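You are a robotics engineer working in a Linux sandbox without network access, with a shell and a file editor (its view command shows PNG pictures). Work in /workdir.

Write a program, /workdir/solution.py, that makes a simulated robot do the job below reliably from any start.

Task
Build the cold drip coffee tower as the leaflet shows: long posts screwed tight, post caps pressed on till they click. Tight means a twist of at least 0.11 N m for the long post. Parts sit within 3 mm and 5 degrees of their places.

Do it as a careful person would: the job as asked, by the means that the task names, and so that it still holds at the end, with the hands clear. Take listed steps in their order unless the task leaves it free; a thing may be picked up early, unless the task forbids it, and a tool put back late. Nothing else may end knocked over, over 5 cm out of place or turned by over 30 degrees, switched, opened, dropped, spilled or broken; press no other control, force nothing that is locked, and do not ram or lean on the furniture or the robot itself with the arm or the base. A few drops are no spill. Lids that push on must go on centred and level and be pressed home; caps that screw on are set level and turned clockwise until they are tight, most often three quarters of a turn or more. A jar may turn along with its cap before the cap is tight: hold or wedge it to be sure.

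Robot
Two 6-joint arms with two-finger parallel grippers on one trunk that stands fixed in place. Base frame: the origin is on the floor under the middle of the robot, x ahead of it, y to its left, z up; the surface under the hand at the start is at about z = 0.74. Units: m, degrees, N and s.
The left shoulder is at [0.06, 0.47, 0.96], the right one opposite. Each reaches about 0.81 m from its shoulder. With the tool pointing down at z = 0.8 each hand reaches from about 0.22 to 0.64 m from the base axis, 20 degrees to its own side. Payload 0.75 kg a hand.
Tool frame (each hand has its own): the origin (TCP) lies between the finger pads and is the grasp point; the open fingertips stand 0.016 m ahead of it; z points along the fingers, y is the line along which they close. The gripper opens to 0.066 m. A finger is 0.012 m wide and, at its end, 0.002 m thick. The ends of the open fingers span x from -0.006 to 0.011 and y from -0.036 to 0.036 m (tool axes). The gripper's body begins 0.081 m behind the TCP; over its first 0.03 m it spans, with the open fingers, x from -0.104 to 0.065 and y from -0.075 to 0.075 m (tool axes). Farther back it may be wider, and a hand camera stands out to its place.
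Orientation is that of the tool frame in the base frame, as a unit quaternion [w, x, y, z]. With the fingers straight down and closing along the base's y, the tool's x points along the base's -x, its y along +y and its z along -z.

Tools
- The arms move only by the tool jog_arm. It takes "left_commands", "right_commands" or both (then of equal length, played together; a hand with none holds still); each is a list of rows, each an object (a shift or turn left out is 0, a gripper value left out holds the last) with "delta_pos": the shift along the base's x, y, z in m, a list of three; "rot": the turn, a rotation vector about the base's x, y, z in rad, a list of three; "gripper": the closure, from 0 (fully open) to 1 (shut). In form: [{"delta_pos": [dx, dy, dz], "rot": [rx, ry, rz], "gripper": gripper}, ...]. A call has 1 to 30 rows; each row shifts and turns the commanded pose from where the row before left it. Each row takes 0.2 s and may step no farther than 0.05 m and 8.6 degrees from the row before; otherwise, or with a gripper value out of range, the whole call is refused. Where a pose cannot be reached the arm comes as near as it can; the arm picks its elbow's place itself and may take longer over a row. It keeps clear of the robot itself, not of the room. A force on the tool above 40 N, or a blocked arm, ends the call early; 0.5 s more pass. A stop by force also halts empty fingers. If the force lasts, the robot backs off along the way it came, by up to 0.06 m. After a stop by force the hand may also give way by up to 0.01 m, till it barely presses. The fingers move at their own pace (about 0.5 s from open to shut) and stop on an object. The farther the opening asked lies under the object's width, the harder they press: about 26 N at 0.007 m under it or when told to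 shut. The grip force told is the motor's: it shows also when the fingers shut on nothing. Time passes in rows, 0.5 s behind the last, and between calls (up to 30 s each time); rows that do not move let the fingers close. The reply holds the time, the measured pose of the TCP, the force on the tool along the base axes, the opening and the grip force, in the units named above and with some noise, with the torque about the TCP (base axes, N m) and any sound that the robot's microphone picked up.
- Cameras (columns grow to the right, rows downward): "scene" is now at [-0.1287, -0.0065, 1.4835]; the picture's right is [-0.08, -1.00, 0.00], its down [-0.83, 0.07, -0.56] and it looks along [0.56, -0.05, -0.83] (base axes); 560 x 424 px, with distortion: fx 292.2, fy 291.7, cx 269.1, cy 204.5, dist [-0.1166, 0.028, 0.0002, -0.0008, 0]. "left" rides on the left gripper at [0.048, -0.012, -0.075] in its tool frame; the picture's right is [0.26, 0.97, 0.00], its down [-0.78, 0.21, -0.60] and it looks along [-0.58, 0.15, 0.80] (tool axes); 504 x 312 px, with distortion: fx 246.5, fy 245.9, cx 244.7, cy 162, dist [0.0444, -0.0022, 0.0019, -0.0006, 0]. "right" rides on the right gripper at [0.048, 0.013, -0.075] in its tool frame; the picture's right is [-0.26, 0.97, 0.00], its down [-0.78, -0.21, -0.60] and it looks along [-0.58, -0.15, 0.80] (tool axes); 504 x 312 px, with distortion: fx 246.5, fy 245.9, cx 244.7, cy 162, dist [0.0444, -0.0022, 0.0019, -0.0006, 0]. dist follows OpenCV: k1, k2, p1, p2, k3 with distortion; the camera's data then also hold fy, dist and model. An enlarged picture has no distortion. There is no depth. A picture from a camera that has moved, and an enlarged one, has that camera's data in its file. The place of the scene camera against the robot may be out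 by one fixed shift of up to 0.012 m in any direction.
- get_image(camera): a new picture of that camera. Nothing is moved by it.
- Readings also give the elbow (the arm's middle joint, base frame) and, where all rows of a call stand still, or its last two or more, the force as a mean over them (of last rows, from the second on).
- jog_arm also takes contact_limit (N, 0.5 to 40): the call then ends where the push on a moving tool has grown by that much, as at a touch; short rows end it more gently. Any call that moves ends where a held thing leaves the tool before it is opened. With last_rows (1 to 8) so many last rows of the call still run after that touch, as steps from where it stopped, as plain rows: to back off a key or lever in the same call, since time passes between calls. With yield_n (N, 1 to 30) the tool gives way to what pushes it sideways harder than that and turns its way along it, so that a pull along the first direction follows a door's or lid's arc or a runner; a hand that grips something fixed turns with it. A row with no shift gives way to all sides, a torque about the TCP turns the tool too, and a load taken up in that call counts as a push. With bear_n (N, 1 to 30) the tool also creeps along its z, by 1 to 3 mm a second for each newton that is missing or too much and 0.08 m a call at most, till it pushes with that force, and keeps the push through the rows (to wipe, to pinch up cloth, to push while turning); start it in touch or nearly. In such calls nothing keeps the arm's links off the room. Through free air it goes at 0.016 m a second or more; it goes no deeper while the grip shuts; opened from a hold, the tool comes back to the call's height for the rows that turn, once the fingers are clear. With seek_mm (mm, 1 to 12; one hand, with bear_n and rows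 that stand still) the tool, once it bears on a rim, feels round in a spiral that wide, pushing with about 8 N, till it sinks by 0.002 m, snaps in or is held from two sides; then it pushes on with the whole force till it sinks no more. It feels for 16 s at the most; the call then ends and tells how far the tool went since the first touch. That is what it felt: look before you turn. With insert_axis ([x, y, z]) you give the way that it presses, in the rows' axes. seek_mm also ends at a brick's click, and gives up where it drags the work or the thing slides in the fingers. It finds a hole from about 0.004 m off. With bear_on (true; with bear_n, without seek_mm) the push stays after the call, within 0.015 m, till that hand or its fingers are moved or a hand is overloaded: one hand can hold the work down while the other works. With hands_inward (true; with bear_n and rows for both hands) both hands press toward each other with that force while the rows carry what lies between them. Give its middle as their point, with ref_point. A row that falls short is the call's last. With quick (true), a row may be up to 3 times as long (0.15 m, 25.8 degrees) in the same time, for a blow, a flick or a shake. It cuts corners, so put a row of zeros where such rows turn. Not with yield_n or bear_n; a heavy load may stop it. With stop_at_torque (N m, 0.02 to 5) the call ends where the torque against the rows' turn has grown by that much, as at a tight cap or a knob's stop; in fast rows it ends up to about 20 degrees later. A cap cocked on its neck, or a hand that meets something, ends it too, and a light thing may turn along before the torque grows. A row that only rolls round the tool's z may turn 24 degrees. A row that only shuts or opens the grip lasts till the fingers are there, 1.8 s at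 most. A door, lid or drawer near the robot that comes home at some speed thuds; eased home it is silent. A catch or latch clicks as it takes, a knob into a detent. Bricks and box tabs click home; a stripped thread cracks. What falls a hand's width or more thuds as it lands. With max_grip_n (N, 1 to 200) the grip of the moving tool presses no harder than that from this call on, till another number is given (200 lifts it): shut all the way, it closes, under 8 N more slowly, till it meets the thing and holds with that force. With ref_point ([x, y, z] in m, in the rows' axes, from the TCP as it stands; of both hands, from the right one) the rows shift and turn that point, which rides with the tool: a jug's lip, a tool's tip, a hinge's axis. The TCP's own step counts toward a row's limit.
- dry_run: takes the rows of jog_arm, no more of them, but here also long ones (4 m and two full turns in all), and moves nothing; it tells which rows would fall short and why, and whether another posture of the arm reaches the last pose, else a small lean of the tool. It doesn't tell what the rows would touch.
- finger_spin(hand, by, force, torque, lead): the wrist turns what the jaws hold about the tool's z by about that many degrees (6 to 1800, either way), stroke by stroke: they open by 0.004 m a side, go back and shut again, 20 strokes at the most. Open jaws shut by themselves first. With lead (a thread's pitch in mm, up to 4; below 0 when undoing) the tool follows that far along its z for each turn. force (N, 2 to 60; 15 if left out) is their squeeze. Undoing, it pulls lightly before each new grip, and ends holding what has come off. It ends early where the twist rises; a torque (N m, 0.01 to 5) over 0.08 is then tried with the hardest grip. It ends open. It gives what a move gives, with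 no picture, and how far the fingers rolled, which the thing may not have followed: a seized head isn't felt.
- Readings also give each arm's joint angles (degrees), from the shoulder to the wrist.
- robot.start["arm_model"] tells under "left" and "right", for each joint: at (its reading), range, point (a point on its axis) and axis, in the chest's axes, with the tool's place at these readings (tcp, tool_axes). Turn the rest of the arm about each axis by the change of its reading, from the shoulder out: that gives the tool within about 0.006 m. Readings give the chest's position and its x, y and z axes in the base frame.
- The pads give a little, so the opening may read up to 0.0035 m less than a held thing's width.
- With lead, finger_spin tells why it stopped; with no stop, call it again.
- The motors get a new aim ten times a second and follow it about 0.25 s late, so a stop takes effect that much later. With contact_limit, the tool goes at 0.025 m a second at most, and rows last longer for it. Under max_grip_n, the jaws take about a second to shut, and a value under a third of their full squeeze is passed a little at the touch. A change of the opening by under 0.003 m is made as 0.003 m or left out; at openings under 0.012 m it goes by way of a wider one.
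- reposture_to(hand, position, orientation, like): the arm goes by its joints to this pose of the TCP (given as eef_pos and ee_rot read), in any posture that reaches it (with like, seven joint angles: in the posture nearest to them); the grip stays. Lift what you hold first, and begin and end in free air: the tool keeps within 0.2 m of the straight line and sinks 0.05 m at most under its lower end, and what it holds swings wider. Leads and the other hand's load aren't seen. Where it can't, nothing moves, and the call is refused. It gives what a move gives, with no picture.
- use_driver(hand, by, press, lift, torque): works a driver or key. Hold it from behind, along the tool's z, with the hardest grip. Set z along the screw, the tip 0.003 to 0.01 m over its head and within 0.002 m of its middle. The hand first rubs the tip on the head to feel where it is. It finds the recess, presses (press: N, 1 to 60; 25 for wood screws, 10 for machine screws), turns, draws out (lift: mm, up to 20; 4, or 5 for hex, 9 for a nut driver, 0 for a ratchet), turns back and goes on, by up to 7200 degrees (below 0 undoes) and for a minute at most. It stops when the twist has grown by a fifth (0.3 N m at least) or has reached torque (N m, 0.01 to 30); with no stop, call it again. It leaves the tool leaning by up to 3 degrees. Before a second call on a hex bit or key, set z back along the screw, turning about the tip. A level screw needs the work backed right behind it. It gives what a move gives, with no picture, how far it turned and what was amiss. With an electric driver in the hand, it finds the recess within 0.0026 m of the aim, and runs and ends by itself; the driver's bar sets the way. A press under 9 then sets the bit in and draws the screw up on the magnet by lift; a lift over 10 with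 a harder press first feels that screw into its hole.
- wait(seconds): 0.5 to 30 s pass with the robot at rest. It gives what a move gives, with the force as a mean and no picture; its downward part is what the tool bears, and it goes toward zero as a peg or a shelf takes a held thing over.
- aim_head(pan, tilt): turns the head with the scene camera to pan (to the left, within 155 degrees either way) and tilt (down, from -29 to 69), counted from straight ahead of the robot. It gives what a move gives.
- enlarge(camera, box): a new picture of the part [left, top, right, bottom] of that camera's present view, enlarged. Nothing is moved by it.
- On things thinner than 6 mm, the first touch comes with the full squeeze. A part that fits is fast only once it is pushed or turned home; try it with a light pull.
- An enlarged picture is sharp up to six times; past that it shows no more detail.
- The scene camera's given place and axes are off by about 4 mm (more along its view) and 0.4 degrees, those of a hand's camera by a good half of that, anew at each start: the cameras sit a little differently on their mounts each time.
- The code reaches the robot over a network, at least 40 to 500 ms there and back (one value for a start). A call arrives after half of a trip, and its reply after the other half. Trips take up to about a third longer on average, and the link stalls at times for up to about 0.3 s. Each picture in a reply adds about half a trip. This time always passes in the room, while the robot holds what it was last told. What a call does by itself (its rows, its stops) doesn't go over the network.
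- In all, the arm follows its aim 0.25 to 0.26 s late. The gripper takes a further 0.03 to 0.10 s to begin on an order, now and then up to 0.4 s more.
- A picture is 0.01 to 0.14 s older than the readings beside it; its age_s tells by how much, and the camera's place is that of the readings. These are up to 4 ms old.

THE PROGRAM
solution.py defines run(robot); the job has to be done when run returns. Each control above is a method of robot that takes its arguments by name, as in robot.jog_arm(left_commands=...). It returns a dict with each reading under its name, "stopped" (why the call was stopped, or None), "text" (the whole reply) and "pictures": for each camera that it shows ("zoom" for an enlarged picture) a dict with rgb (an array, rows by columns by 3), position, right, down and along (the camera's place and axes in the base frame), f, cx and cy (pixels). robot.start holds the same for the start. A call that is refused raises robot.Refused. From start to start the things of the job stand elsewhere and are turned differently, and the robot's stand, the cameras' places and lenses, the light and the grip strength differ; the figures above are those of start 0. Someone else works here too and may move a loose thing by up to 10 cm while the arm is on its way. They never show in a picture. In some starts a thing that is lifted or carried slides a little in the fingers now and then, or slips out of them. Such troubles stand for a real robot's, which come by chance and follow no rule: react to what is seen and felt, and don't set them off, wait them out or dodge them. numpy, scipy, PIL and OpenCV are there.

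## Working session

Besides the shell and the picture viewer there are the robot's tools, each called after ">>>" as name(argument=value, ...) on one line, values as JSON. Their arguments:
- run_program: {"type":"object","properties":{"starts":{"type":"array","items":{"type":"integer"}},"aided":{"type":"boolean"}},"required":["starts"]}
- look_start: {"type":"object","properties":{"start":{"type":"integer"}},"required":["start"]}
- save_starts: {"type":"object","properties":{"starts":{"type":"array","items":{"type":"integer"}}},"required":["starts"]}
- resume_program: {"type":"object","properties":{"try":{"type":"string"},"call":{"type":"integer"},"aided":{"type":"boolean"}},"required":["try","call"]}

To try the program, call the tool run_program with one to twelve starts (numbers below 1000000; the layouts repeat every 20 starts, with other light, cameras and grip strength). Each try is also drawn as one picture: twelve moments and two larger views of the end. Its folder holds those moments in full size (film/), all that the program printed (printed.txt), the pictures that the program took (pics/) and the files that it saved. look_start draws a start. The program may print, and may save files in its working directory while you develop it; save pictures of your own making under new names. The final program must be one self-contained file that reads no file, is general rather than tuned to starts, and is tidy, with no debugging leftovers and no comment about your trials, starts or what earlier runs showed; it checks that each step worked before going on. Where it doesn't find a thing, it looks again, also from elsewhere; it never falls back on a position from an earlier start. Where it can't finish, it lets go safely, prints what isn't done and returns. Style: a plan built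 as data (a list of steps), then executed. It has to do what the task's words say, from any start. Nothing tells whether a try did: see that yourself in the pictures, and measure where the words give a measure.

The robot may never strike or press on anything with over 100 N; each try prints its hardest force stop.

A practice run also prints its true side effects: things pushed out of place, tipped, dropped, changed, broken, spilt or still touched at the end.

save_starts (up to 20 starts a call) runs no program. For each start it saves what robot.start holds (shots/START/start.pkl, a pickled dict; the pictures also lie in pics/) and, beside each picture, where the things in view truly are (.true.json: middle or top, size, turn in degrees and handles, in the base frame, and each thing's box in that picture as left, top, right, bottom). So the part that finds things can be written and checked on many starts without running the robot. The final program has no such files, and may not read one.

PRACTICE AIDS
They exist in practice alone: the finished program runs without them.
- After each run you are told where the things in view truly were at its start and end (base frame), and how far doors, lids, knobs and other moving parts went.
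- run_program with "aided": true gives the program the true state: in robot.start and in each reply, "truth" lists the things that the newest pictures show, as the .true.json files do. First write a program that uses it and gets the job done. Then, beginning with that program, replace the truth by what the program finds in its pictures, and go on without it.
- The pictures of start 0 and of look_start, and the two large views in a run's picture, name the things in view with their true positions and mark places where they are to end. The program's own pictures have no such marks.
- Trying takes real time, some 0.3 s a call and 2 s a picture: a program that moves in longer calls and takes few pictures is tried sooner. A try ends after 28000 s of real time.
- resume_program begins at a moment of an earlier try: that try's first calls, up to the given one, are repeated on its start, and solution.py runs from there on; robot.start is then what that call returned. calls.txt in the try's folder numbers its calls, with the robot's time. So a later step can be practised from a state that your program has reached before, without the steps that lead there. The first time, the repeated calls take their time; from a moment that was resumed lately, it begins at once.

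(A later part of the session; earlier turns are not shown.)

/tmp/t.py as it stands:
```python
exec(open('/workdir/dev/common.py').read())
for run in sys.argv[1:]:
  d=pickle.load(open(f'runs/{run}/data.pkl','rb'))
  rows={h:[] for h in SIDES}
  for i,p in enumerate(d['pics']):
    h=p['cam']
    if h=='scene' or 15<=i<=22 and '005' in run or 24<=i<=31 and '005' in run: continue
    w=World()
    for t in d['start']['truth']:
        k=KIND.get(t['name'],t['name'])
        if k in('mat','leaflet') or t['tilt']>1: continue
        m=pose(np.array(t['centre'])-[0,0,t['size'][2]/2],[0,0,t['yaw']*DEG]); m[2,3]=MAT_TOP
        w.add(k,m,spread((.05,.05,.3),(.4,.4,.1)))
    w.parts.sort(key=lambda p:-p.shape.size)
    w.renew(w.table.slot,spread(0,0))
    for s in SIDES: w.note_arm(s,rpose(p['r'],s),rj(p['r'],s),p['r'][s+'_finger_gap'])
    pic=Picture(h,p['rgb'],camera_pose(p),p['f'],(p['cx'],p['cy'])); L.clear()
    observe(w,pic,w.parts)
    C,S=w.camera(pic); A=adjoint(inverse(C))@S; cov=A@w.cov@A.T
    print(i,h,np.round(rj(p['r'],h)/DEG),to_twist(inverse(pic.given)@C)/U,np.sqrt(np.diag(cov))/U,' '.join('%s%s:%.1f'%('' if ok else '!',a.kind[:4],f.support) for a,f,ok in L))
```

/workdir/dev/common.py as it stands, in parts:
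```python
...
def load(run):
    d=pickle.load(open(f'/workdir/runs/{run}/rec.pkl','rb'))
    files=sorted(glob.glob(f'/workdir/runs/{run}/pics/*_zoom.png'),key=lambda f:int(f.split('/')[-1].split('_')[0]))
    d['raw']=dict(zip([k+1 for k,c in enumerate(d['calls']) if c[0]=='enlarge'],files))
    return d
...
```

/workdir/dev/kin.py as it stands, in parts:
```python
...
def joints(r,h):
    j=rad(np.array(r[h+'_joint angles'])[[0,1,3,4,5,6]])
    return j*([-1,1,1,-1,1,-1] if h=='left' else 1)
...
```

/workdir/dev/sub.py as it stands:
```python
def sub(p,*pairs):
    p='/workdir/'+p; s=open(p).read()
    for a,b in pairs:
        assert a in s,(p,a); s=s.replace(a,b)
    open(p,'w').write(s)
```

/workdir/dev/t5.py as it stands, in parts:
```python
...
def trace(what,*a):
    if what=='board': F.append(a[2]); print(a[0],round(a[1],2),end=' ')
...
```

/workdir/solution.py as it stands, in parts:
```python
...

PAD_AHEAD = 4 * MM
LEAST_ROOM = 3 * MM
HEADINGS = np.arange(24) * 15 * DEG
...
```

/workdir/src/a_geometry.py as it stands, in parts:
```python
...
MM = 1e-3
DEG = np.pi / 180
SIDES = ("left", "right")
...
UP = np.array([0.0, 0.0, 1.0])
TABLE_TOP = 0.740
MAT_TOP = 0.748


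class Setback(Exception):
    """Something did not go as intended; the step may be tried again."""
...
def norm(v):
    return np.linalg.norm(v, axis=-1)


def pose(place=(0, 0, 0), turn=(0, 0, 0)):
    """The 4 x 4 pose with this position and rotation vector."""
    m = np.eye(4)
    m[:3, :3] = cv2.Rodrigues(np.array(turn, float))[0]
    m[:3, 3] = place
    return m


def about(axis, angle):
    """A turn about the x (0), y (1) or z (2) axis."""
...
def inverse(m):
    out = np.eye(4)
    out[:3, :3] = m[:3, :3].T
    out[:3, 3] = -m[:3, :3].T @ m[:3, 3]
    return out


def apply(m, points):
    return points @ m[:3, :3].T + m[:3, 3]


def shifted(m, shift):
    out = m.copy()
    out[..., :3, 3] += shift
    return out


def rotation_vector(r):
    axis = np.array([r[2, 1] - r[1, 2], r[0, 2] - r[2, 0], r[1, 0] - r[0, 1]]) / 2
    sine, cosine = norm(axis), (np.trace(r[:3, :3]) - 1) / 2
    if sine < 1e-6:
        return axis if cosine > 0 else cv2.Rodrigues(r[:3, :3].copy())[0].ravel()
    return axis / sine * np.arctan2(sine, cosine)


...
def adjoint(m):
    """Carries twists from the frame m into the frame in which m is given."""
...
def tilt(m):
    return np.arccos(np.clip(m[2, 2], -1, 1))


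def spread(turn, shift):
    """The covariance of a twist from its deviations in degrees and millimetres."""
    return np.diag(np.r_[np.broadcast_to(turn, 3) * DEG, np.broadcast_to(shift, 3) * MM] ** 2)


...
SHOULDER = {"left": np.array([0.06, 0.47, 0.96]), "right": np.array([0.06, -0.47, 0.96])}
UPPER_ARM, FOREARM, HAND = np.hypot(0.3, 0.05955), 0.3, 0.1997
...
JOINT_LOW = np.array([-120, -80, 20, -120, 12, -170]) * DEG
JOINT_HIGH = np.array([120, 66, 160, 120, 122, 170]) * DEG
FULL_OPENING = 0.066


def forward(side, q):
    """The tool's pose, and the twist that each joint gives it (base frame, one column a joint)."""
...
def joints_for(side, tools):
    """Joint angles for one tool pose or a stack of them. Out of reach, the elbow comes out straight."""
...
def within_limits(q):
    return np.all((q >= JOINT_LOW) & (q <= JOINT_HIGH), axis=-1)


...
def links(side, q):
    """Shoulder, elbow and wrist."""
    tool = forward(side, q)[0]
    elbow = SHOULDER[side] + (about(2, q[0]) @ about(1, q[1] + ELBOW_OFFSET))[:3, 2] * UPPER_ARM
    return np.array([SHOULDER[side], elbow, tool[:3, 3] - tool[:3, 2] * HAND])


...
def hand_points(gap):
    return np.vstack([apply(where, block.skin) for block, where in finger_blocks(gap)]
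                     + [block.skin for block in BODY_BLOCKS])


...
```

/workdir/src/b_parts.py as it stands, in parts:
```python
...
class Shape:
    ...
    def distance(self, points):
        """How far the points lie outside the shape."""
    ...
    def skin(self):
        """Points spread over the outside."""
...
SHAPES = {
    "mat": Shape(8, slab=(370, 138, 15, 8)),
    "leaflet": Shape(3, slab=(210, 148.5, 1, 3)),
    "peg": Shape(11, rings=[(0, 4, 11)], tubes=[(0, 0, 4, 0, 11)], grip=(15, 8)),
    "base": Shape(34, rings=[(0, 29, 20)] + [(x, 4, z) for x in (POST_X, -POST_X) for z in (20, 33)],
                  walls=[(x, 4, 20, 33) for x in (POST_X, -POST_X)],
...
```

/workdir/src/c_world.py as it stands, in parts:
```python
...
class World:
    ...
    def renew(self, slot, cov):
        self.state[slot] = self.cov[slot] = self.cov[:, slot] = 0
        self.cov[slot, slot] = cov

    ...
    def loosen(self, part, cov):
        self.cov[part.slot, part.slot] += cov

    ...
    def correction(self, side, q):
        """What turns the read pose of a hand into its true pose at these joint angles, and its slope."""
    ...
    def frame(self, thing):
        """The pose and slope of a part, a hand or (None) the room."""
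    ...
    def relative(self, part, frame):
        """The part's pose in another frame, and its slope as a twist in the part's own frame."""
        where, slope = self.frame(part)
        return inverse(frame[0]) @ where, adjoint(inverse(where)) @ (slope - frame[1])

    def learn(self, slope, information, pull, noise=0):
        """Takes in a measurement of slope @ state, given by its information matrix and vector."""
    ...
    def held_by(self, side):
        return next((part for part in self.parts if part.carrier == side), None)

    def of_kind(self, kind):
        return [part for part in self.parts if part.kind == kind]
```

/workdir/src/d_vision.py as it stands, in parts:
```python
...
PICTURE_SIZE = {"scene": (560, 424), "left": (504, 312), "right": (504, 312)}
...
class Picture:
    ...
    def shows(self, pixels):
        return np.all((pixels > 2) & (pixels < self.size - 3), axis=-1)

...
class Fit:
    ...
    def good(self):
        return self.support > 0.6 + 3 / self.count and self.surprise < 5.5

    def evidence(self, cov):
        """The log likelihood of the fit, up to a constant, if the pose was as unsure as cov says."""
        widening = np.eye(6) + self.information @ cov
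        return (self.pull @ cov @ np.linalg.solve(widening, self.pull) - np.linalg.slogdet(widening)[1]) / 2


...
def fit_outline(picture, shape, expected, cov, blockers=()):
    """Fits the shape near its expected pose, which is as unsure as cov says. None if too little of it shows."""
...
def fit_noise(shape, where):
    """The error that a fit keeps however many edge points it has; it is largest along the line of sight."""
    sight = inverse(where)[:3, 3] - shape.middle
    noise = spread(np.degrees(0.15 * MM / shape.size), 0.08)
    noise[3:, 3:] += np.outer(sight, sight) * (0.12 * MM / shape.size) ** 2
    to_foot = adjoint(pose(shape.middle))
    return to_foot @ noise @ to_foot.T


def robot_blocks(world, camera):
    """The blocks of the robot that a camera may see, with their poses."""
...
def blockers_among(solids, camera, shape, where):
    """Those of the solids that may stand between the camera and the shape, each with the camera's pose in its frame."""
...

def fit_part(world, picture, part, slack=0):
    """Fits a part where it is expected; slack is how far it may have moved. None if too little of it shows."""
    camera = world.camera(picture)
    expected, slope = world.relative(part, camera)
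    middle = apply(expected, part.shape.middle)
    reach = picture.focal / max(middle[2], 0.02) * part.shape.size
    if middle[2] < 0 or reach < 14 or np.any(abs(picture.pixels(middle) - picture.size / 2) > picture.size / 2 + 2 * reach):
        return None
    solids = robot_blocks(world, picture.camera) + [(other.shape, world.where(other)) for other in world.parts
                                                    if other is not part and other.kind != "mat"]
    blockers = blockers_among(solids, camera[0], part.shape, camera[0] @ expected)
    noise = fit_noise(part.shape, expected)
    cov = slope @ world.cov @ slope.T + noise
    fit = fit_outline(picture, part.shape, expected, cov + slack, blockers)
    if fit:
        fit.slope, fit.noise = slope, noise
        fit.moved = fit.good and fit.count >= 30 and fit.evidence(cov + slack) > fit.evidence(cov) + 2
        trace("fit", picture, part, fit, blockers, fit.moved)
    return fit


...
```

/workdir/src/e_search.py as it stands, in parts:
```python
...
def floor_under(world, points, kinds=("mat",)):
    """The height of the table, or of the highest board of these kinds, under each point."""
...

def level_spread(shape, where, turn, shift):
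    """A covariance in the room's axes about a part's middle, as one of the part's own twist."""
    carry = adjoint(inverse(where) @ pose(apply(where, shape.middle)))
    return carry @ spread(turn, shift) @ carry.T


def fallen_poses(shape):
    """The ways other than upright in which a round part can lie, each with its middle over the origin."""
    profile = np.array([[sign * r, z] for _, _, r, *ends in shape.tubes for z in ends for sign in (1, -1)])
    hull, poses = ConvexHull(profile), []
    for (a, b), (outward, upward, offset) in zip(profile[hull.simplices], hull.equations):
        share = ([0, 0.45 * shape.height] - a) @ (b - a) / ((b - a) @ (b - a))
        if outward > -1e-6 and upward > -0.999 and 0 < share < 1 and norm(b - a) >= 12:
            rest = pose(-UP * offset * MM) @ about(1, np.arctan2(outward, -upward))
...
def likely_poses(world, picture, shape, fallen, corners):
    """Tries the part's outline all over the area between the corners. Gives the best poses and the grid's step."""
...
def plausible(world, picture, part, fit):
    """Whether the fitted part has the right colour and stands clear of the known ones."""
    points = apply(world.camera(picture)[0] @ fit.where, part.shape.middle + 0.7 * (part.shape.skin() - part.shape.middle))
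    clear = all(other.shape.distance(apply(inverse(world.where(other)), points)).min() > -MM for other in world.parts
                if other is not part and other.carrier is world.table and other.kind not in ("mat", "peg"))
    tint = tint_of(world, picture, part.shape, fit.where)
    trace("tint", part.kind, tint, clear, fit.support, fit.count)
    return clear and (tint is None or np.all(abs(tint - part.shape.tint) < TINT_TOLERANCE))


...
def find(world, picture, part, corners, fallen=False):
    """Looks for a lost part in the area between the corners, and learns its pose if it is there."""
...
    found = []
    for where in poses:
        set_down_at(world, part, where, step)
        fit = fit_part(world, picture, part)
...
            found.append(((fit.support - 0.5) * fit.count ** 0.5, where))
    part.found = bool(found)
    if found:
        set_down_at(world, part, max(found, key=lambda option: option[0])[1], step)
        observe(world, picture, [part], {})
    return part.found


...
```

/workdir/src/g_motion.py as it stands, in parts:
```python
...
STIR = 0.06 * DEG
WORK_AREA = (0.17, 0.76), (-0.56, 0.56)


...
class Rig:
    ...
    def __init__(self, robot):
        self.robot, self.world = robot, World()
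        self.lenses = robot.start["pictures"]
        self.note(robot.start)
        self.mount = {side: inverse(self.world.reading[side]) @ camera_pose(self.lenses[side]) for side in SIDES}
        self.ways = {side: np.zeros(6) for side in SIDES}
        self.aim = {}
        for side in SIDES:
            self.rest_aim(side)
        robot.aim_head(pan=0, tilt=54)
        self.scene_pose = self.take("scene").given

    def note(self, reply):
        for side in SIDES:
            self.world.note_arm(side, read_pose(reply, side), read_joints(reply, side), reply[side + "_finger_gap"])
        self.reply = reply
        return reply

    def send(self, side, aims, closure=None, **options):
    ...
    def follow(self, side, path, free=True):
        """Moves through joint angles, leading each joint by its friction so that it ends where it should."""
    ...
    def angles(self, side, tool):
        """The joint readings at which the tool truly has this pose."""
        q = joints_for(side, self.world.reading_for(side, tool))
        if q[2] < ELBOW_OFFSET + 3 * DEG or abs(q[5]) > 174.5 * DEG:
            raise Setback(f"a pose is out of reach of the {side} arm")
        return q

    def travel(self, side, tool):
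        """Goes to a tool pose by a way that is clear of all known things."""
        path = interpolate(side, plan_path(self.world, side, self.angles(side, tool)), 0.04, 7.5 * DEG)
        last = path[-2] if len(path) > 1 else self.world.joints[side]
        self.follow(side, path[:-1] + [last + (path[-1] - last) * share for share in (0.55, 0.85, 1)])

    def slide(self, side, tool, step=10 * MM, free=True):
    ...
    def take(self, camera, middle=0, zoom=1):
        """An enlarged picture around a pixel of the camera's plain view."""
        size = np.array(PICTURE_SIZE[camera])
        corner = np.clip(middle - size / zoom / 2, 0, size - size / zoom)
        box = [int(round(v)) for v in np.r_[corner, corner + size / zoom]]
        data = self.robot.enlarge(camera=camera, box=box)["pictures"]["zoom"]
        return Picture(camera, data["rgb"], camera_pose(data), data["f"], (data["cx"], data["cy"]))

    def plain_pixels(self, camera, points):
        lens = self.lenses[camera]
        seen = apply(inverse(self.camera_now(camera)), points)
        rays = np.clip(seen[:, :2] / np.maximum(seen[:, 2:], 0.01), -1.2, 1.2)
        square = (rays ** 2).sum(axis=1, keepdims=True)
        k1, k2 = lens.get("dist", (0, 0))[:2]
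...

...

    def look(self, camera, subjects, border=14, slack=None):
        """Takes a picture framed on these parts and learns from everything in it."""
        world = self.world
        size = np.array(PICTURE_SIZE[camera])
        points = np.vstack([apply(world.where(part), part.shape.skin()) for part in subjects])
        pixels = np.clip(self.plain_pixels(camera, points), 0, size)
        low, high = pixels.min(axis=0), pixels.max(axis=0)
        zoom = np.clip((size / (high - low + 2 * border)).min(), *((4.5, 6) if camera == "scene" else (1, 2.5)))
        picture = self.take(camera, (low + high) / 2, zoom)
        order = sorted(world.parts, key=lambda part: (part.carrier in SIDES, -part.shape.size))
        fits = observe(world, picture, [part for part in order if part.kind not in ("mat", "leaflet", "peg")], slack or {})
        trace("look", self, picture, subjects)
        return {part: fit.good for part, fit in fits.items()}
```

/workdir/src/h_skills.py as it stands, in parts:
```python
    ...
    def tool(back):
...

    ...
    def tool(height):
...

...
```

```bash
cd /workdir; cat > src/f_planning.py <<'E'


# ---------------------------------------------------------------- grasps and paths

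PAD_AHEAD = 4 * MM
LEAST_ROOM = 3 * MM
HEADINGS = np.arange(24) * 15 * DEG
LEANS = np.array([0, 10, 20, 30, 40, 50, 60, 75, 90, 110, 130]) * DEG
LIFT = 0.035
RELAY_COST = 5.0


class Obstacles:
    """The things that stand in the room now, apart from the ignored ones, and further (shape, pose) pairs."""

    def __init__(self, world, ignored=(), further=()):
        self.world = world
        self.things = [(part.shape, world.where(part)) for part in world.parts
                       if part.kind != "mat" and part.carrier not in SIDES and part not in ignored] + list(further)

    def room(self, points, far=0.04):
        """The distance of each point from the nearest thing, at most far."""
        flat = points.reshape(-1, 3)
        room = np.full(len(flat), far)
        low, high = flat.min(axis=0), flat.max(axis=0)
        for shape, where in self.things:
            middle = apply(where, shape.middle)
            if norm(middle - np.clip(middle, low, high)) < shape.size + far:
                near = np.flatnonzero(np.einsum("ij,ij->i", flat - middle, flat - middle) < (shape.size + far) ** 2)
                room[near] = np.minimum(room[near], shape.distance(apply(inverse(where), flat[near])))
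        return room.reshape(points.shape[:-1])

    def room_for(self, tools, points, grazing=False):
        """For each tool pose, the least room around these points of the tool frame.

        With grazing, the fingertips may come close to the floor."""
        placed = points @ tools[:, :3, :3].transpose(0, 2, 1) + tools[:, None, :3, 3]
        floor = (placed[..., 2] - floor_under(self.world, placed)) * np.where(grazing & (points[:, 2] > -0.01), 8, 1)
        return np.minimum(self.room(placed), floor).min(axis=1)


def opening_for(shape):
    return min(FULL_OPENING, (shape.grip[1] + np.clip(0.8 * shape.grip[1], 12, 18)) * MM)


def grasp_pose(shape, lean):
    """The tool's pose in the frame of a part that it holds with this lean. Thin parts are held across by the tips."""
    height, ahead = shape.grip[0] + abs(np.sin(2 * lean)), PAD_AHEAD
    if abs(lean) > 45 * DEG and shape.waist:
        height, ahead = shape.waist, 12 * MM if shape.grip[1] < 30 else PAD_AHEAD
    return pose(UP * height * MM) @ about(1, np.pi - lean) @ pose(-UP * ahead)


def grips_for(shape):
    """The ways to hold a part: (side, grasp)."""
    leans = [lean for lean in np.r_[LEANS, -LEANS[1:]] if shape.waist or abs(lean) < 55 * DEG]
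    grasps = [grasp_pose(shape, lean) for lean in leans]
    points = hand_points(opening_for(shape))
    return [(side, grasp) for grasp in grasps if shape.distance(apply(grasp, points)).min() > MM for side in SIDES]


def stand_off(shape):
    """How far the tool goes back along its z to be clear of the part."""
    return max(shape.height - shape.grip[0] + 30, 50) * MM


def turns_of(shape):
    """The turns about its own z that leave a part looking the same."""
    return np.array([about(2, a) for a in (HEADINGS[::12] if shape.slab else HEADINGS)])


def strain(side, tools):
    """What it costs the arm to hold these tool poses; infinite where it cannot."""
    q = joints_for(side, tools)
    degrees = q / DEG
    cost = ((np.maximum(55 - degrees[..., 2], 0) / 18) ** 2 + (np.maximum(35 - degrees[..., 4], 0) / 12) ** 2
            + (degrees[..., 3] / 70) ** 2 + (degrees[..., 5] / 130) ** 4)
    return np.where(within_limits(q), cost, np.inf)


def holding_cost(side, shape, tools):
    """The arm's strain, and a price for leaning the tool."""
    lean = np.arccos(np.clip(-tools[..., 2, 2], -1, 1))
    return np.where(lean < 80 * DEG, strain(side, tools) + (lean / ((40 if shape.slab else 55) * DEG)) ** 2, np.inf)


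def best_stance(obstacles, side, shape, where, grasp, rise):
    """The cheapest tool pose for holding a part at this place with this grasp: (cost, pose).

    The hand must be able to come in along its z, and to carry the part straight up by rise."""
    tools = where @ turns_of(shape) @ grasp
    backed = [tools @ pose(-UP * stand_off(shape) * share) for share in (0.4, 1)]
    lifted = shifted(tools, UP * rise)
    cost = ((holding_cost(side, shape, tools) + holding_cost(side, shape, lifted)) / 2
            + np.where(strain(side, backed[1]) < np.inf, 0, np.inf))
    points = hand_points(opening_for(shape))
    best = np.inf, None
    for k in np.argsort(cost):
        if cost[k] >= best[0]:
            break
        room = obstacles.room_for(np.array([tools[k], backed[0][k], backed[1][k], lifted[k]]), points, True).min()
        total = cost[k] + (max(16 * MM - room, 0) / (6 * MM)) ** 2
        if room > LEAST_ROOM and total < best[0]:
            best = total, tools[k]
    return best


def within_reach(side, tool):
    """Joint angles for the tool pose, drawn in towards the shoulder where the arm's reach asks for that."""
    wrist = tool[:3, 3] - tool[:3, 2] * HAND - SHOULDER[side]
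    reach = np.sqrt(max(0.59 ** 2 - wrist[2] ** 2, 0.01))
    drawn_in = shifted(tool, -wrist * [1, 1, 0] * max(1 - reach / norm(wrist[:2]), 0))
    return np.clip(joints_for(side, drawn_in), JOINT_LOW, JOINT_HIGH)


def interpolate(side, corners, step, turn):
    """Joint angles along straight lines through the corners, at most a step and a turn of the tool apart."""
    path = [corners[0]]
    for a, b in zip(corners, corners[1:]):
        tools = [forward(side, a + (b - a) * share)[0] for share in np.linspace(0, 1, 7)]
        size = max(max(norm(m[:3, 3] - n[:3, 3]) / step, norm(rotation_vector(m[:3, :3] @ n[:3, :3].T)) / turn)
                   for m, n in zip(tools, tools[1:]))
        count = max(int(np.ceil(6 * size)), 1)
        path += [a + (b - a) * (k + 1) / count for k in range(count)]
    return path


def plan_path(world, side, goal):
    """Joint angles, one a row, of a clear way from where the arm is to the goal angles; slow where it is narrow."""
    obstacles, start = Obstacles(world), world.joints[side]
    points, held = hand_points(world.gap[side]), world.held_by(side)
    if held:
        points = np.vstack([points, apply(held.local, held.shape.skin())])

    def room_along(path):
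        tools = np.array([world.correction(side, q)[0] @ forward(side, q)[0] for q in path])
        forearms = np.array([np.linspace(*links(side, q)[1:], 8) for q in path])
        return np.minimum(obstacles.room_for(tools, points), obstacles.room(forearms, far=0.08).min(axis=1) - 0.038)

    def corners(vias):
        return [start, *[within_reach(side, via) for via in vias], goal]

    def rated(vias):
        room = room_along(interpolate(side, corners(vias), 15 * MM, 6 * DEG))
        lacking = max(min(LEAST_ROOM, room[0] - MM, room[-1] - MM) - room.min(), 0)
        return lacking, len(room) + ((np.maximum(30 * MM - room, 0) / (5 * MM)) ** 2).sum(), room.min(), vias

    def price(way):
        return way[1] + (2000 + 300 * way[0] / MM) * (way[0] > 0)

    ends = [forward(side, q)[0] for q in (start, goal)]
    ways = [rated([])]
    for extra in (0.01, 0.04, 0.09, 0.15, 0.22, 0.3):
        if ways[-1][2] < 30 * MM:
            top = max(end[2, 3] for end in ends) + extra
            ways.append(rated([shifted(end, UP * (top - end[2, 3])) for end in ends]))
    best, chance = min(ways, key=price), np.random.default_rng(0)
    fair = min(*room_along([start, goal]), 15 * MM) - MM
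    for trial in range(200):
        if best[2] >= fair or (trial >= 50 and best[0] == 0):
            break
        vias = list(best[3] or ends)
        vias[trial % 2] = shifted(vias[trial % 2], chance.normal(0, 0.02 + 0.02 * (trial % 3), 3))
        best = min(best, rated(vias), key=price)
    if best[0] > 0:
        raise Setback(f"no clear way for the {side} arm")
    path = interpolate(side, corners(best[3]), 10 * MM, 1.85 * DEG)
    room, rows, k = room_along(path), [start], 0
    while k < len(path) - 1:
        k = min(k + int(np.clip(room[k:k + 5].min() / (7 * MM), 1, 4)), len(path) - 1)
        rows.append(path[k])
    return rows


@dataclass
class Leg:
    """One carry: the hand, its pose in the part's frame as it takes it, and the part's pose as it is put down."""
    cost: float
    part: Part
    side: str
    grasp: np.ndarray
    end: np.ndarray
    relay: bool


def relay_spots(obstacles, shape, rests, groups):
    """A few clear spots on the mat, with a price for crowding, that suit some grip from each of the groups."""
    world = obstacles.world
    mat, half = world.where(world.of_kind("mat")[0]), np.array(SHAPES["mat"].slab[:2]) * MM - 12 * MM
    step = 0.02 if len(rests) < 7 else 0.04
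    places = apply(mat, np.array([[x, y, 0] for x in np.arange(-half[0], half[0], step)
                                  for y in np.arange(-half[1], half[1], step)]))
    places[:, 2] = floor_under(world, places)
    spots = np.array([shifted(rest, place) for place in places for rest in rests])
    points = shape.skin() @ spots[:, :3, :3].transpose(0, 2, 1) + spots[:, None, :3, 3]
    room = obstacles.room(points).min(axis=1)
    usable = np.all(abs(apply(inverse(mat), points)[..., :2]) < half, axis=(1, 2)) & (room > 12 * MM)
    spots, crowding = spots[usable], (np.maximum(35 * MM - room[usable], 0) / (14 * MM)) ** 2
    turned = spots[:, None] @ turns_of(shape)[::1 if shape.slab else 2]
    guess = crowding + sum(np.min([holding_cost(side, shape, turned @ grasp).min(axis=1, initial=np.inf)
                                   for side, grasp in group], axis=0) for group in groups)
    chosen = []
    for k in np.argsort(guess):
        if guess[k] < np.inf and len(chosen) < 12 and all(norm(spots[k] - other).sum() > 0.035 for other, _ in chosen):
            chosen.append((spots[k], crowding[k]))
    return chosen


def plan_leg(world, part, goal, rise, shunned, later=None):
    """The first carry of the cheapest way to bring a part to its goal, maybe by way of spots on the mat.

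    shunned are earlier legs that went wrong. With later, a list of (shape, pose) that will stand in the room
    by the time the part is needed, the part is only put aside."""
    shape, start = part.shape, world.where(part)
    now, then = Obstacles(world, [part]), Obstacles(world, [part], later or ())
    grips = grips_for(shape)
    if part.carrier in SIDES:
        grips.append((part.carrier, inverse(part.local)))
    dislike = np.array([1.0 * (grasp[2, 2] > -0.7) + sum(
        2.0 for leg in shunned if leg.part is part and leg.side == side and norm(leg.grasp[2] - grasp[2]) < 0.25)
        for side, grasp in grips])

    def stances(obstacles, where, height):
        return [best_stance(obstacles, side, shape, where, grasp, height) for side, grasp in grips]

    takes = stances(now, start, LIFT)
    if part.carrier in SIDES:
        takes = [(np.inf, None)] * (len(grips) - 1) + [(0.0, world.where(part.carrier))]
    places, tolls = [takes, stances(then, goal, rise)], [np.inf, 0.0]
    groups = [[grip for grip, (cost, _) in zip(grips, place) if cost < np.inf] for place in places]
    groups[1] = groups[1] or (grips if later is not None else [])
    upright = [about(2, a) for a in (HEADINGS[:12:2] if shape.slab else [0])]
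    lying = [about(2, a) @ rest for rest in ([] if shape.slab else fallen_poses(shape))
             if abs(rest[2, 2]) < 0.3 for a in HEADINGS[::2]]
    total = np.full(1, np.inf)
    for rests, enough in (([], RELAY_COST + 3), (upright, 25), (lying if tilt(start) > 0.5 else [], 0)):
        if not all(groups):
            break
        if rests:
            for spot, crowding in relay_spots(then, shape, rests, groups if rests is upright else [groups[0], grips]):
                places.append(stances(then, spot, LIFT))
                tolls.append(RELAY_COST + crowding)
        holds = np.array([[cost for cost, _ in place] for place in places]) + dislike
        carries = (holds[:, None] + holds).min(axis=2) + tolls
        onward = np.r_[np.inf, 0, np.full(len(places) - 2, np.inf if later is None else 60)]
        for _ in range(2):
            onward[2:] = np.minimum(onward, (carries + onward).min(axis=1))[2:]
        total = carries[0] + onward
        total[1] = total[1] if later is None else np.inf
        if total.min() < enough:
            break
    if total.min() == np.inf:
        return None
    there = total.argmin()
    grip = (holds[0] + holds[there]).argmin()
    grasp = inverse(start) @ takes[grip][1]
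    return Leg(total.min(), part, grips[grip][0], grasp, places[there][grip][1] @ inverse(grasp), there != 1)
E
python3 - <<'E'
exec(open('/workdir/dev/sub.py').read())
sub('src/g_motion.py',('''        path = interpolate(side, plan_path(self.world, side, self.angles(side, tool)), 0.04, 7.5 * DEG)
        last = path[-2] if len(path) > 1 else self.world.joints[side]
        self.follow(side, path[:-1] + [last + (path[-1] - last) * share for share in (0.55, 0.85, 1)])
''','''        *path, goal = plan_path(self.world, side, self.angles(side, tool))
        self.follow(side, path[1:] + [path[-1] + (goal - path[-1]) * share for share in (0.55, 0.85, 1)])
'''),('WORK_AREA = (0.17, 0.76), (-0.56, 0.56)\n',''),
('''        data = self.robot.enlarge(camera=camera, box=box)["pictures"]["zoom"]
''','''        data = self.robot.enlarge(camera=camera, box=box)["pictures"]["zoom"]
        self.world.renew(self.world.shake, spread(0.04, 0.1))
'''),
('''        self.lenses = robot.start["pictures"]
''','''        self.lenses, self.clicks = robot.start["pictures"], 0
'''),
('''        self.reply = reply
''','''        self.reply = reply
        self.clicks += "click" in reply.get("text", "")
'''))
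s=open('src/g_motion.py').read()
a=s.index('    def look(self, camera')
s=s[:a]+'''    def look(self, camera, subjects, border=20):
        """Takes a picture framed on these parts and learns from it. Gives {part: fit} for those that should show."""
        world = self.world
        size = np.array(PICTURE_SIZE[camera])
        points = np.vstack([apply(world.where(part), part.shape.skin()) for part in subjects])
        pixels = np.clip(self.plain_pixels(camera, points), 0, size)
        low, high = pixels.min(axis=0), pixels.max(axis=0)
        zoom = np.clip((size / (high - low + 2 * border)).min(), *((4.5, 6) if camera == "scene" else (1, 2.5)))
        picture = self.take(camera, (low + high) / 2, zoom)
        fits = observe(world, picture, subjects if camera == "scene" else [part for part in world.parts if part.shape.tint])
        trace("look", self, picture, subjects)
        return fits

    def sees(self, side, part, others=(), both=False):
        """Looks at a part with the hand's camera, and also from the head if that does not settle it.

        True if it is where it should be, False if it is not, None if too little of it shows to tell."""
        fits = []
        for camera in (side, "scene"):
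            if both or not any(fit.good for fit in fits):
                fits += filter(None, [self.look(camera, [part, *others], 20 if both else 40).get(part)])
        return True if any(fit.good for fit in fits) else False if any(fit.bad for fit in fits) else None
'''
open('src/g_motion.py','w').write(s)
s=open('src/d_vision.py').read()
a=s.index('def fit_part(')
s=s[:a]+'''def slack_of(world, part):
    """How far a part may have been nudged, or have slid in the fingers, since it was last seen."""
    if part.carrier in SIDES:
        return grip_spread(part, (1, 6, 1), (4, 0.3, 6))
    if part.carrier is not world.table:
        return np.zeros((6, 6))
    if part.kind in ("base", "mat", "leaflet"):
        return level_spread(part.shape, part.local, (0, 0, 3), (5, 5, 0))
    return level_spread(part.shape, part.local, (1.5, 1.5, 4 if tilt(part.local) < 0.3 else 10), (6, 6, 1.5))


def fit_part(world, picture, part, slack=0):
    """Fits a part where it is expected, give or take the slack. None if too little of it shows."""
    camera = world.camera(picture)
    expected, slope = world.relative(part, camera)
    middle = apply(expected, part.shape.middle)
    scale = picture.focal / max(middle[2], 0.02)
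    beyond = (abs(picture.pixels(middle) - picture.size / 2) - picture.size / 2).max()
    if middle[2] < 0 or beyond > 2 * scale * part.shape.size or (scale * MM < 1.1 and part.shape.tint):
        return None
    solids = robot_blocks(world, picture.camera) + [(other.shape, world.where(other)) for other in world.parts
                                                    if other is not part and other.kind not in ("mat", "peg")]
    blockers = blockers_among(solids, camera[0], part.shape, camera[0] @ expected)
    noise = fit_noise(part.shape, expected)
    cov = slope @ world.cov @ slope.T + noise
    fit = fit_outline(picture, part.shape, expected, cov + slack, blockers)
    if fit:
        fit.slope, fit.noise = slope, noise
        fit.moved = fit.good and fit.count >= 36 and fit.evidence(cov + slack) > fit.evidence(cov) + 2
        trace("fit", picture, part, fit, blockers, fit.moved)
    return fit


def observe(world, picture, parts):
    """Learns from each of the parts whose outline fits the picture well. Gives {part: fit} for all that should show."""
    fits = {}
    for part in sorted(parts, key=lambda part: (part.carrier in SIDES, -part.shape.size)):
        slack = slack_of(world, part)
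        fit = fit_part(world, picture, part, slack)
        if fit:
            fits[part] = fit
            if fit.moved:
                world.loosen(part, slack)
            if fit.good:
                world.learn(fit.slope, fit.information, fit.pull, fit.noise)
    return fits
'''
s=s.replace('''        return self.support > 0.6 + 3 / self.count and self.surprise < 5.5
''','''        return self.support > 0.6 + 3 / self.count and self.surprise < 5.5

    @property
    def bad(self):
        return self.count >= 36 and self.support < 0.45
''').replace('''    to_foot = adjoint(pose(shape.middle))
''','''    noise += spread(0.7, 5) * (shape.tint is None)
    to_foot = adjoint(pose(shape.middle))
''').replace('''it is largest along the line of sight."""''','''it is largest along the line of sight.

    The things that are no part of the tower are modelled only roughly."""''')
open('src/d_vision.py','w').write(s)
sub('src/e_search.py',('''def level_spread(shape, where, turn, shift):
    """A covariance in the room's axes about a part's middle, as one of the part's own twist."""
    carry = adjoint(inverse(where) @ pose(apply(where, shape.middle)))
    return carry @ spread(turn, shift) @ carry.T


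''',''),('observe(world, picture, [part], {})','observe(world, picture, [part])'),
('''    poses, step = likely_poses(world, picture, part.shape, fallen, corners)
    found = []
''','''    part.found, found = False, []
    poses, step = likely_poses(world, picture, part.shape, fallen, corners)
    before = part.local, part.carrier, world.cov.copy()
'''),
('''    part.found = bool(found)
''','''    part.found = bool(found)
    part.local, part.carrier, world.cov = before
'''),
('''if other is not part and other.carrier is world.table and other.kind not in ("mat", "peg"))''','''if part not in (other, other.carrier) and other.shape.tint)'''))
s=open('src/b_parts.py').read()
s+='''

def level_spread(shape, where, turn, shift):
    """A covariance in the room's axes about a part's middle, as one of the part's own twist."""
    carry = adjoint(inverse(where) @ pose(apply(where, shape.middle)))
    return carry @ spread(turn, shift) @ carry.T


def grip_spread(part, turn, shift):
    """A covariance in the tool's axes about the middle of the pads, as one of the held part's own twist."""
    carry = adjoint(inverse(part.local) @ pose(UP * PAD_AHEAD))
    return carry @ spread(turn, shift) @ carry.T
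'''
open('src/b_parts.py','w').write(s)
sub('src/f_planning.py',('PAD_AHEAD = 4 * MM\n',''))
sub('src/a_geometry.py',('FULL_OPENING = 0.066\n','FULL_OPENING = 0.066\nPAD_AHEAD = 4 * MM\n'),('MAT_TOP = 0.748\n',''))
E
grep -n "MAT_TOP" src/*.py; python3 - <<'E'
import pickle
d=pickle.load(open('/workdir/runs/012_start0/rec.pkl','rb'))
import collections
c=collections.Counter()
for n,k,r in d['calls']:
    for l in r['text'].split('\n'):
        if not l.startswith(('left_','right_','chest','head pan','time_s','truth')): c[l[:110] if 'picture' not in l else 'pic']+=1
for l,n in c.most_common(14): print(n,l)
E
```

```text
37 left joints allow a turn about the tool's z of: [170.0, -170.0]
25 1.02 times; it has an f, cx and cy of its own
20 right joints allow a turn about the tool's z of: [170.0, -170.0]
19 right joints allow a turn about the tool's z of: [160.0, -180.0]
18 right joints allow a turn about the tool's z of: [340.0, -10.0]
18 left joints allow a turn about the tool's z of: [120.0, -220.0]
17 left joints allow a turn about the tool's z of: [180.0, -170.0]
14 left joints allow a turn about the tool's z of: [340.0, -10.0]
13 left joints allow a turn about the tool's z of: [300.0, -40.0]
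12 left joints allow a turn about the tool's z of: [160.0, -180.0]
12 right joints allow a turn about the tool's z of: [210.0, -140.0]
11 left joints allow a turn about the tool's z of: [260.0, -90.0]
9 left joints allow a turn about the tool's z of: [140.0, -200.0]
8 left joints allow a turn about the tool's z of: [330.0, -10.0]
```

```bash
cd /workdir; wc -l src/*.py; cat src/[a-g]_*.py > /tmp/t.py; python3 -m py_compile /tmp/t.py && echo compiled; grep -n "def sees\|def slack_of\|def plan_leg\|def grip_spread\|def find_board\|def set_down_at" src/*.py; sed -n '/^def find(/,/^def find_board/p' src/e_search.py
```

```text
  213 src/a_geometry.py
  186 src/b_parts.py
  138 src/c_world.py
  268 src/d_vision.py
  180 src/e_search.py
  256 src/f_planning.py
  217 src/g_motion.py
  270 src/h_skills.py
   74 src/j_plan.py
 1802 total
compiled
src/b_parts.py:183:def grip_spread(part, turn, shift):
src/d_vision.py:223:def slack_of(world, part):
src/e_search.py:118:def set_down_at(world, part, where, step):
src/e_search.py:152:def find_board(world, picture, part):
src/f_planning.py:208:def plan_leg(world, part, goal, rise, shunned, later=None):
src/g_motion.py:209:    def sees(self, side, part, others=(), both=False):
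def find(world, picture, part, corners, fallen=False):
    """Looks for a lost part in the area between the corners, and learns its pose if it is there."""
    part.found, found = False, []
    poses, step = likely_poses(world, picture, part.shape, fallen, corners)
    before = part.local, part.carrier, world.cov.copy()
    for where in poses:
        set_down_at(world, part, where, step)
        fit = fit_part(world, picture, part)
        if fit and fit.good and fit.count >= 24 and fit.support > 0.7 and plausible(world, picture, part, fit):
            found.append(((fit.support - 0.5) * fit.count ** 0.5, where))
    part.found = bool(found)
    part.local, part.carrier, world.cov = before
    if found:
        set_down_at(world, part, max(found, key=lambda option: option[0])[1], step)
        observe(world, picture, [part])
    return part.found


def find_board(world, picture, part):
```

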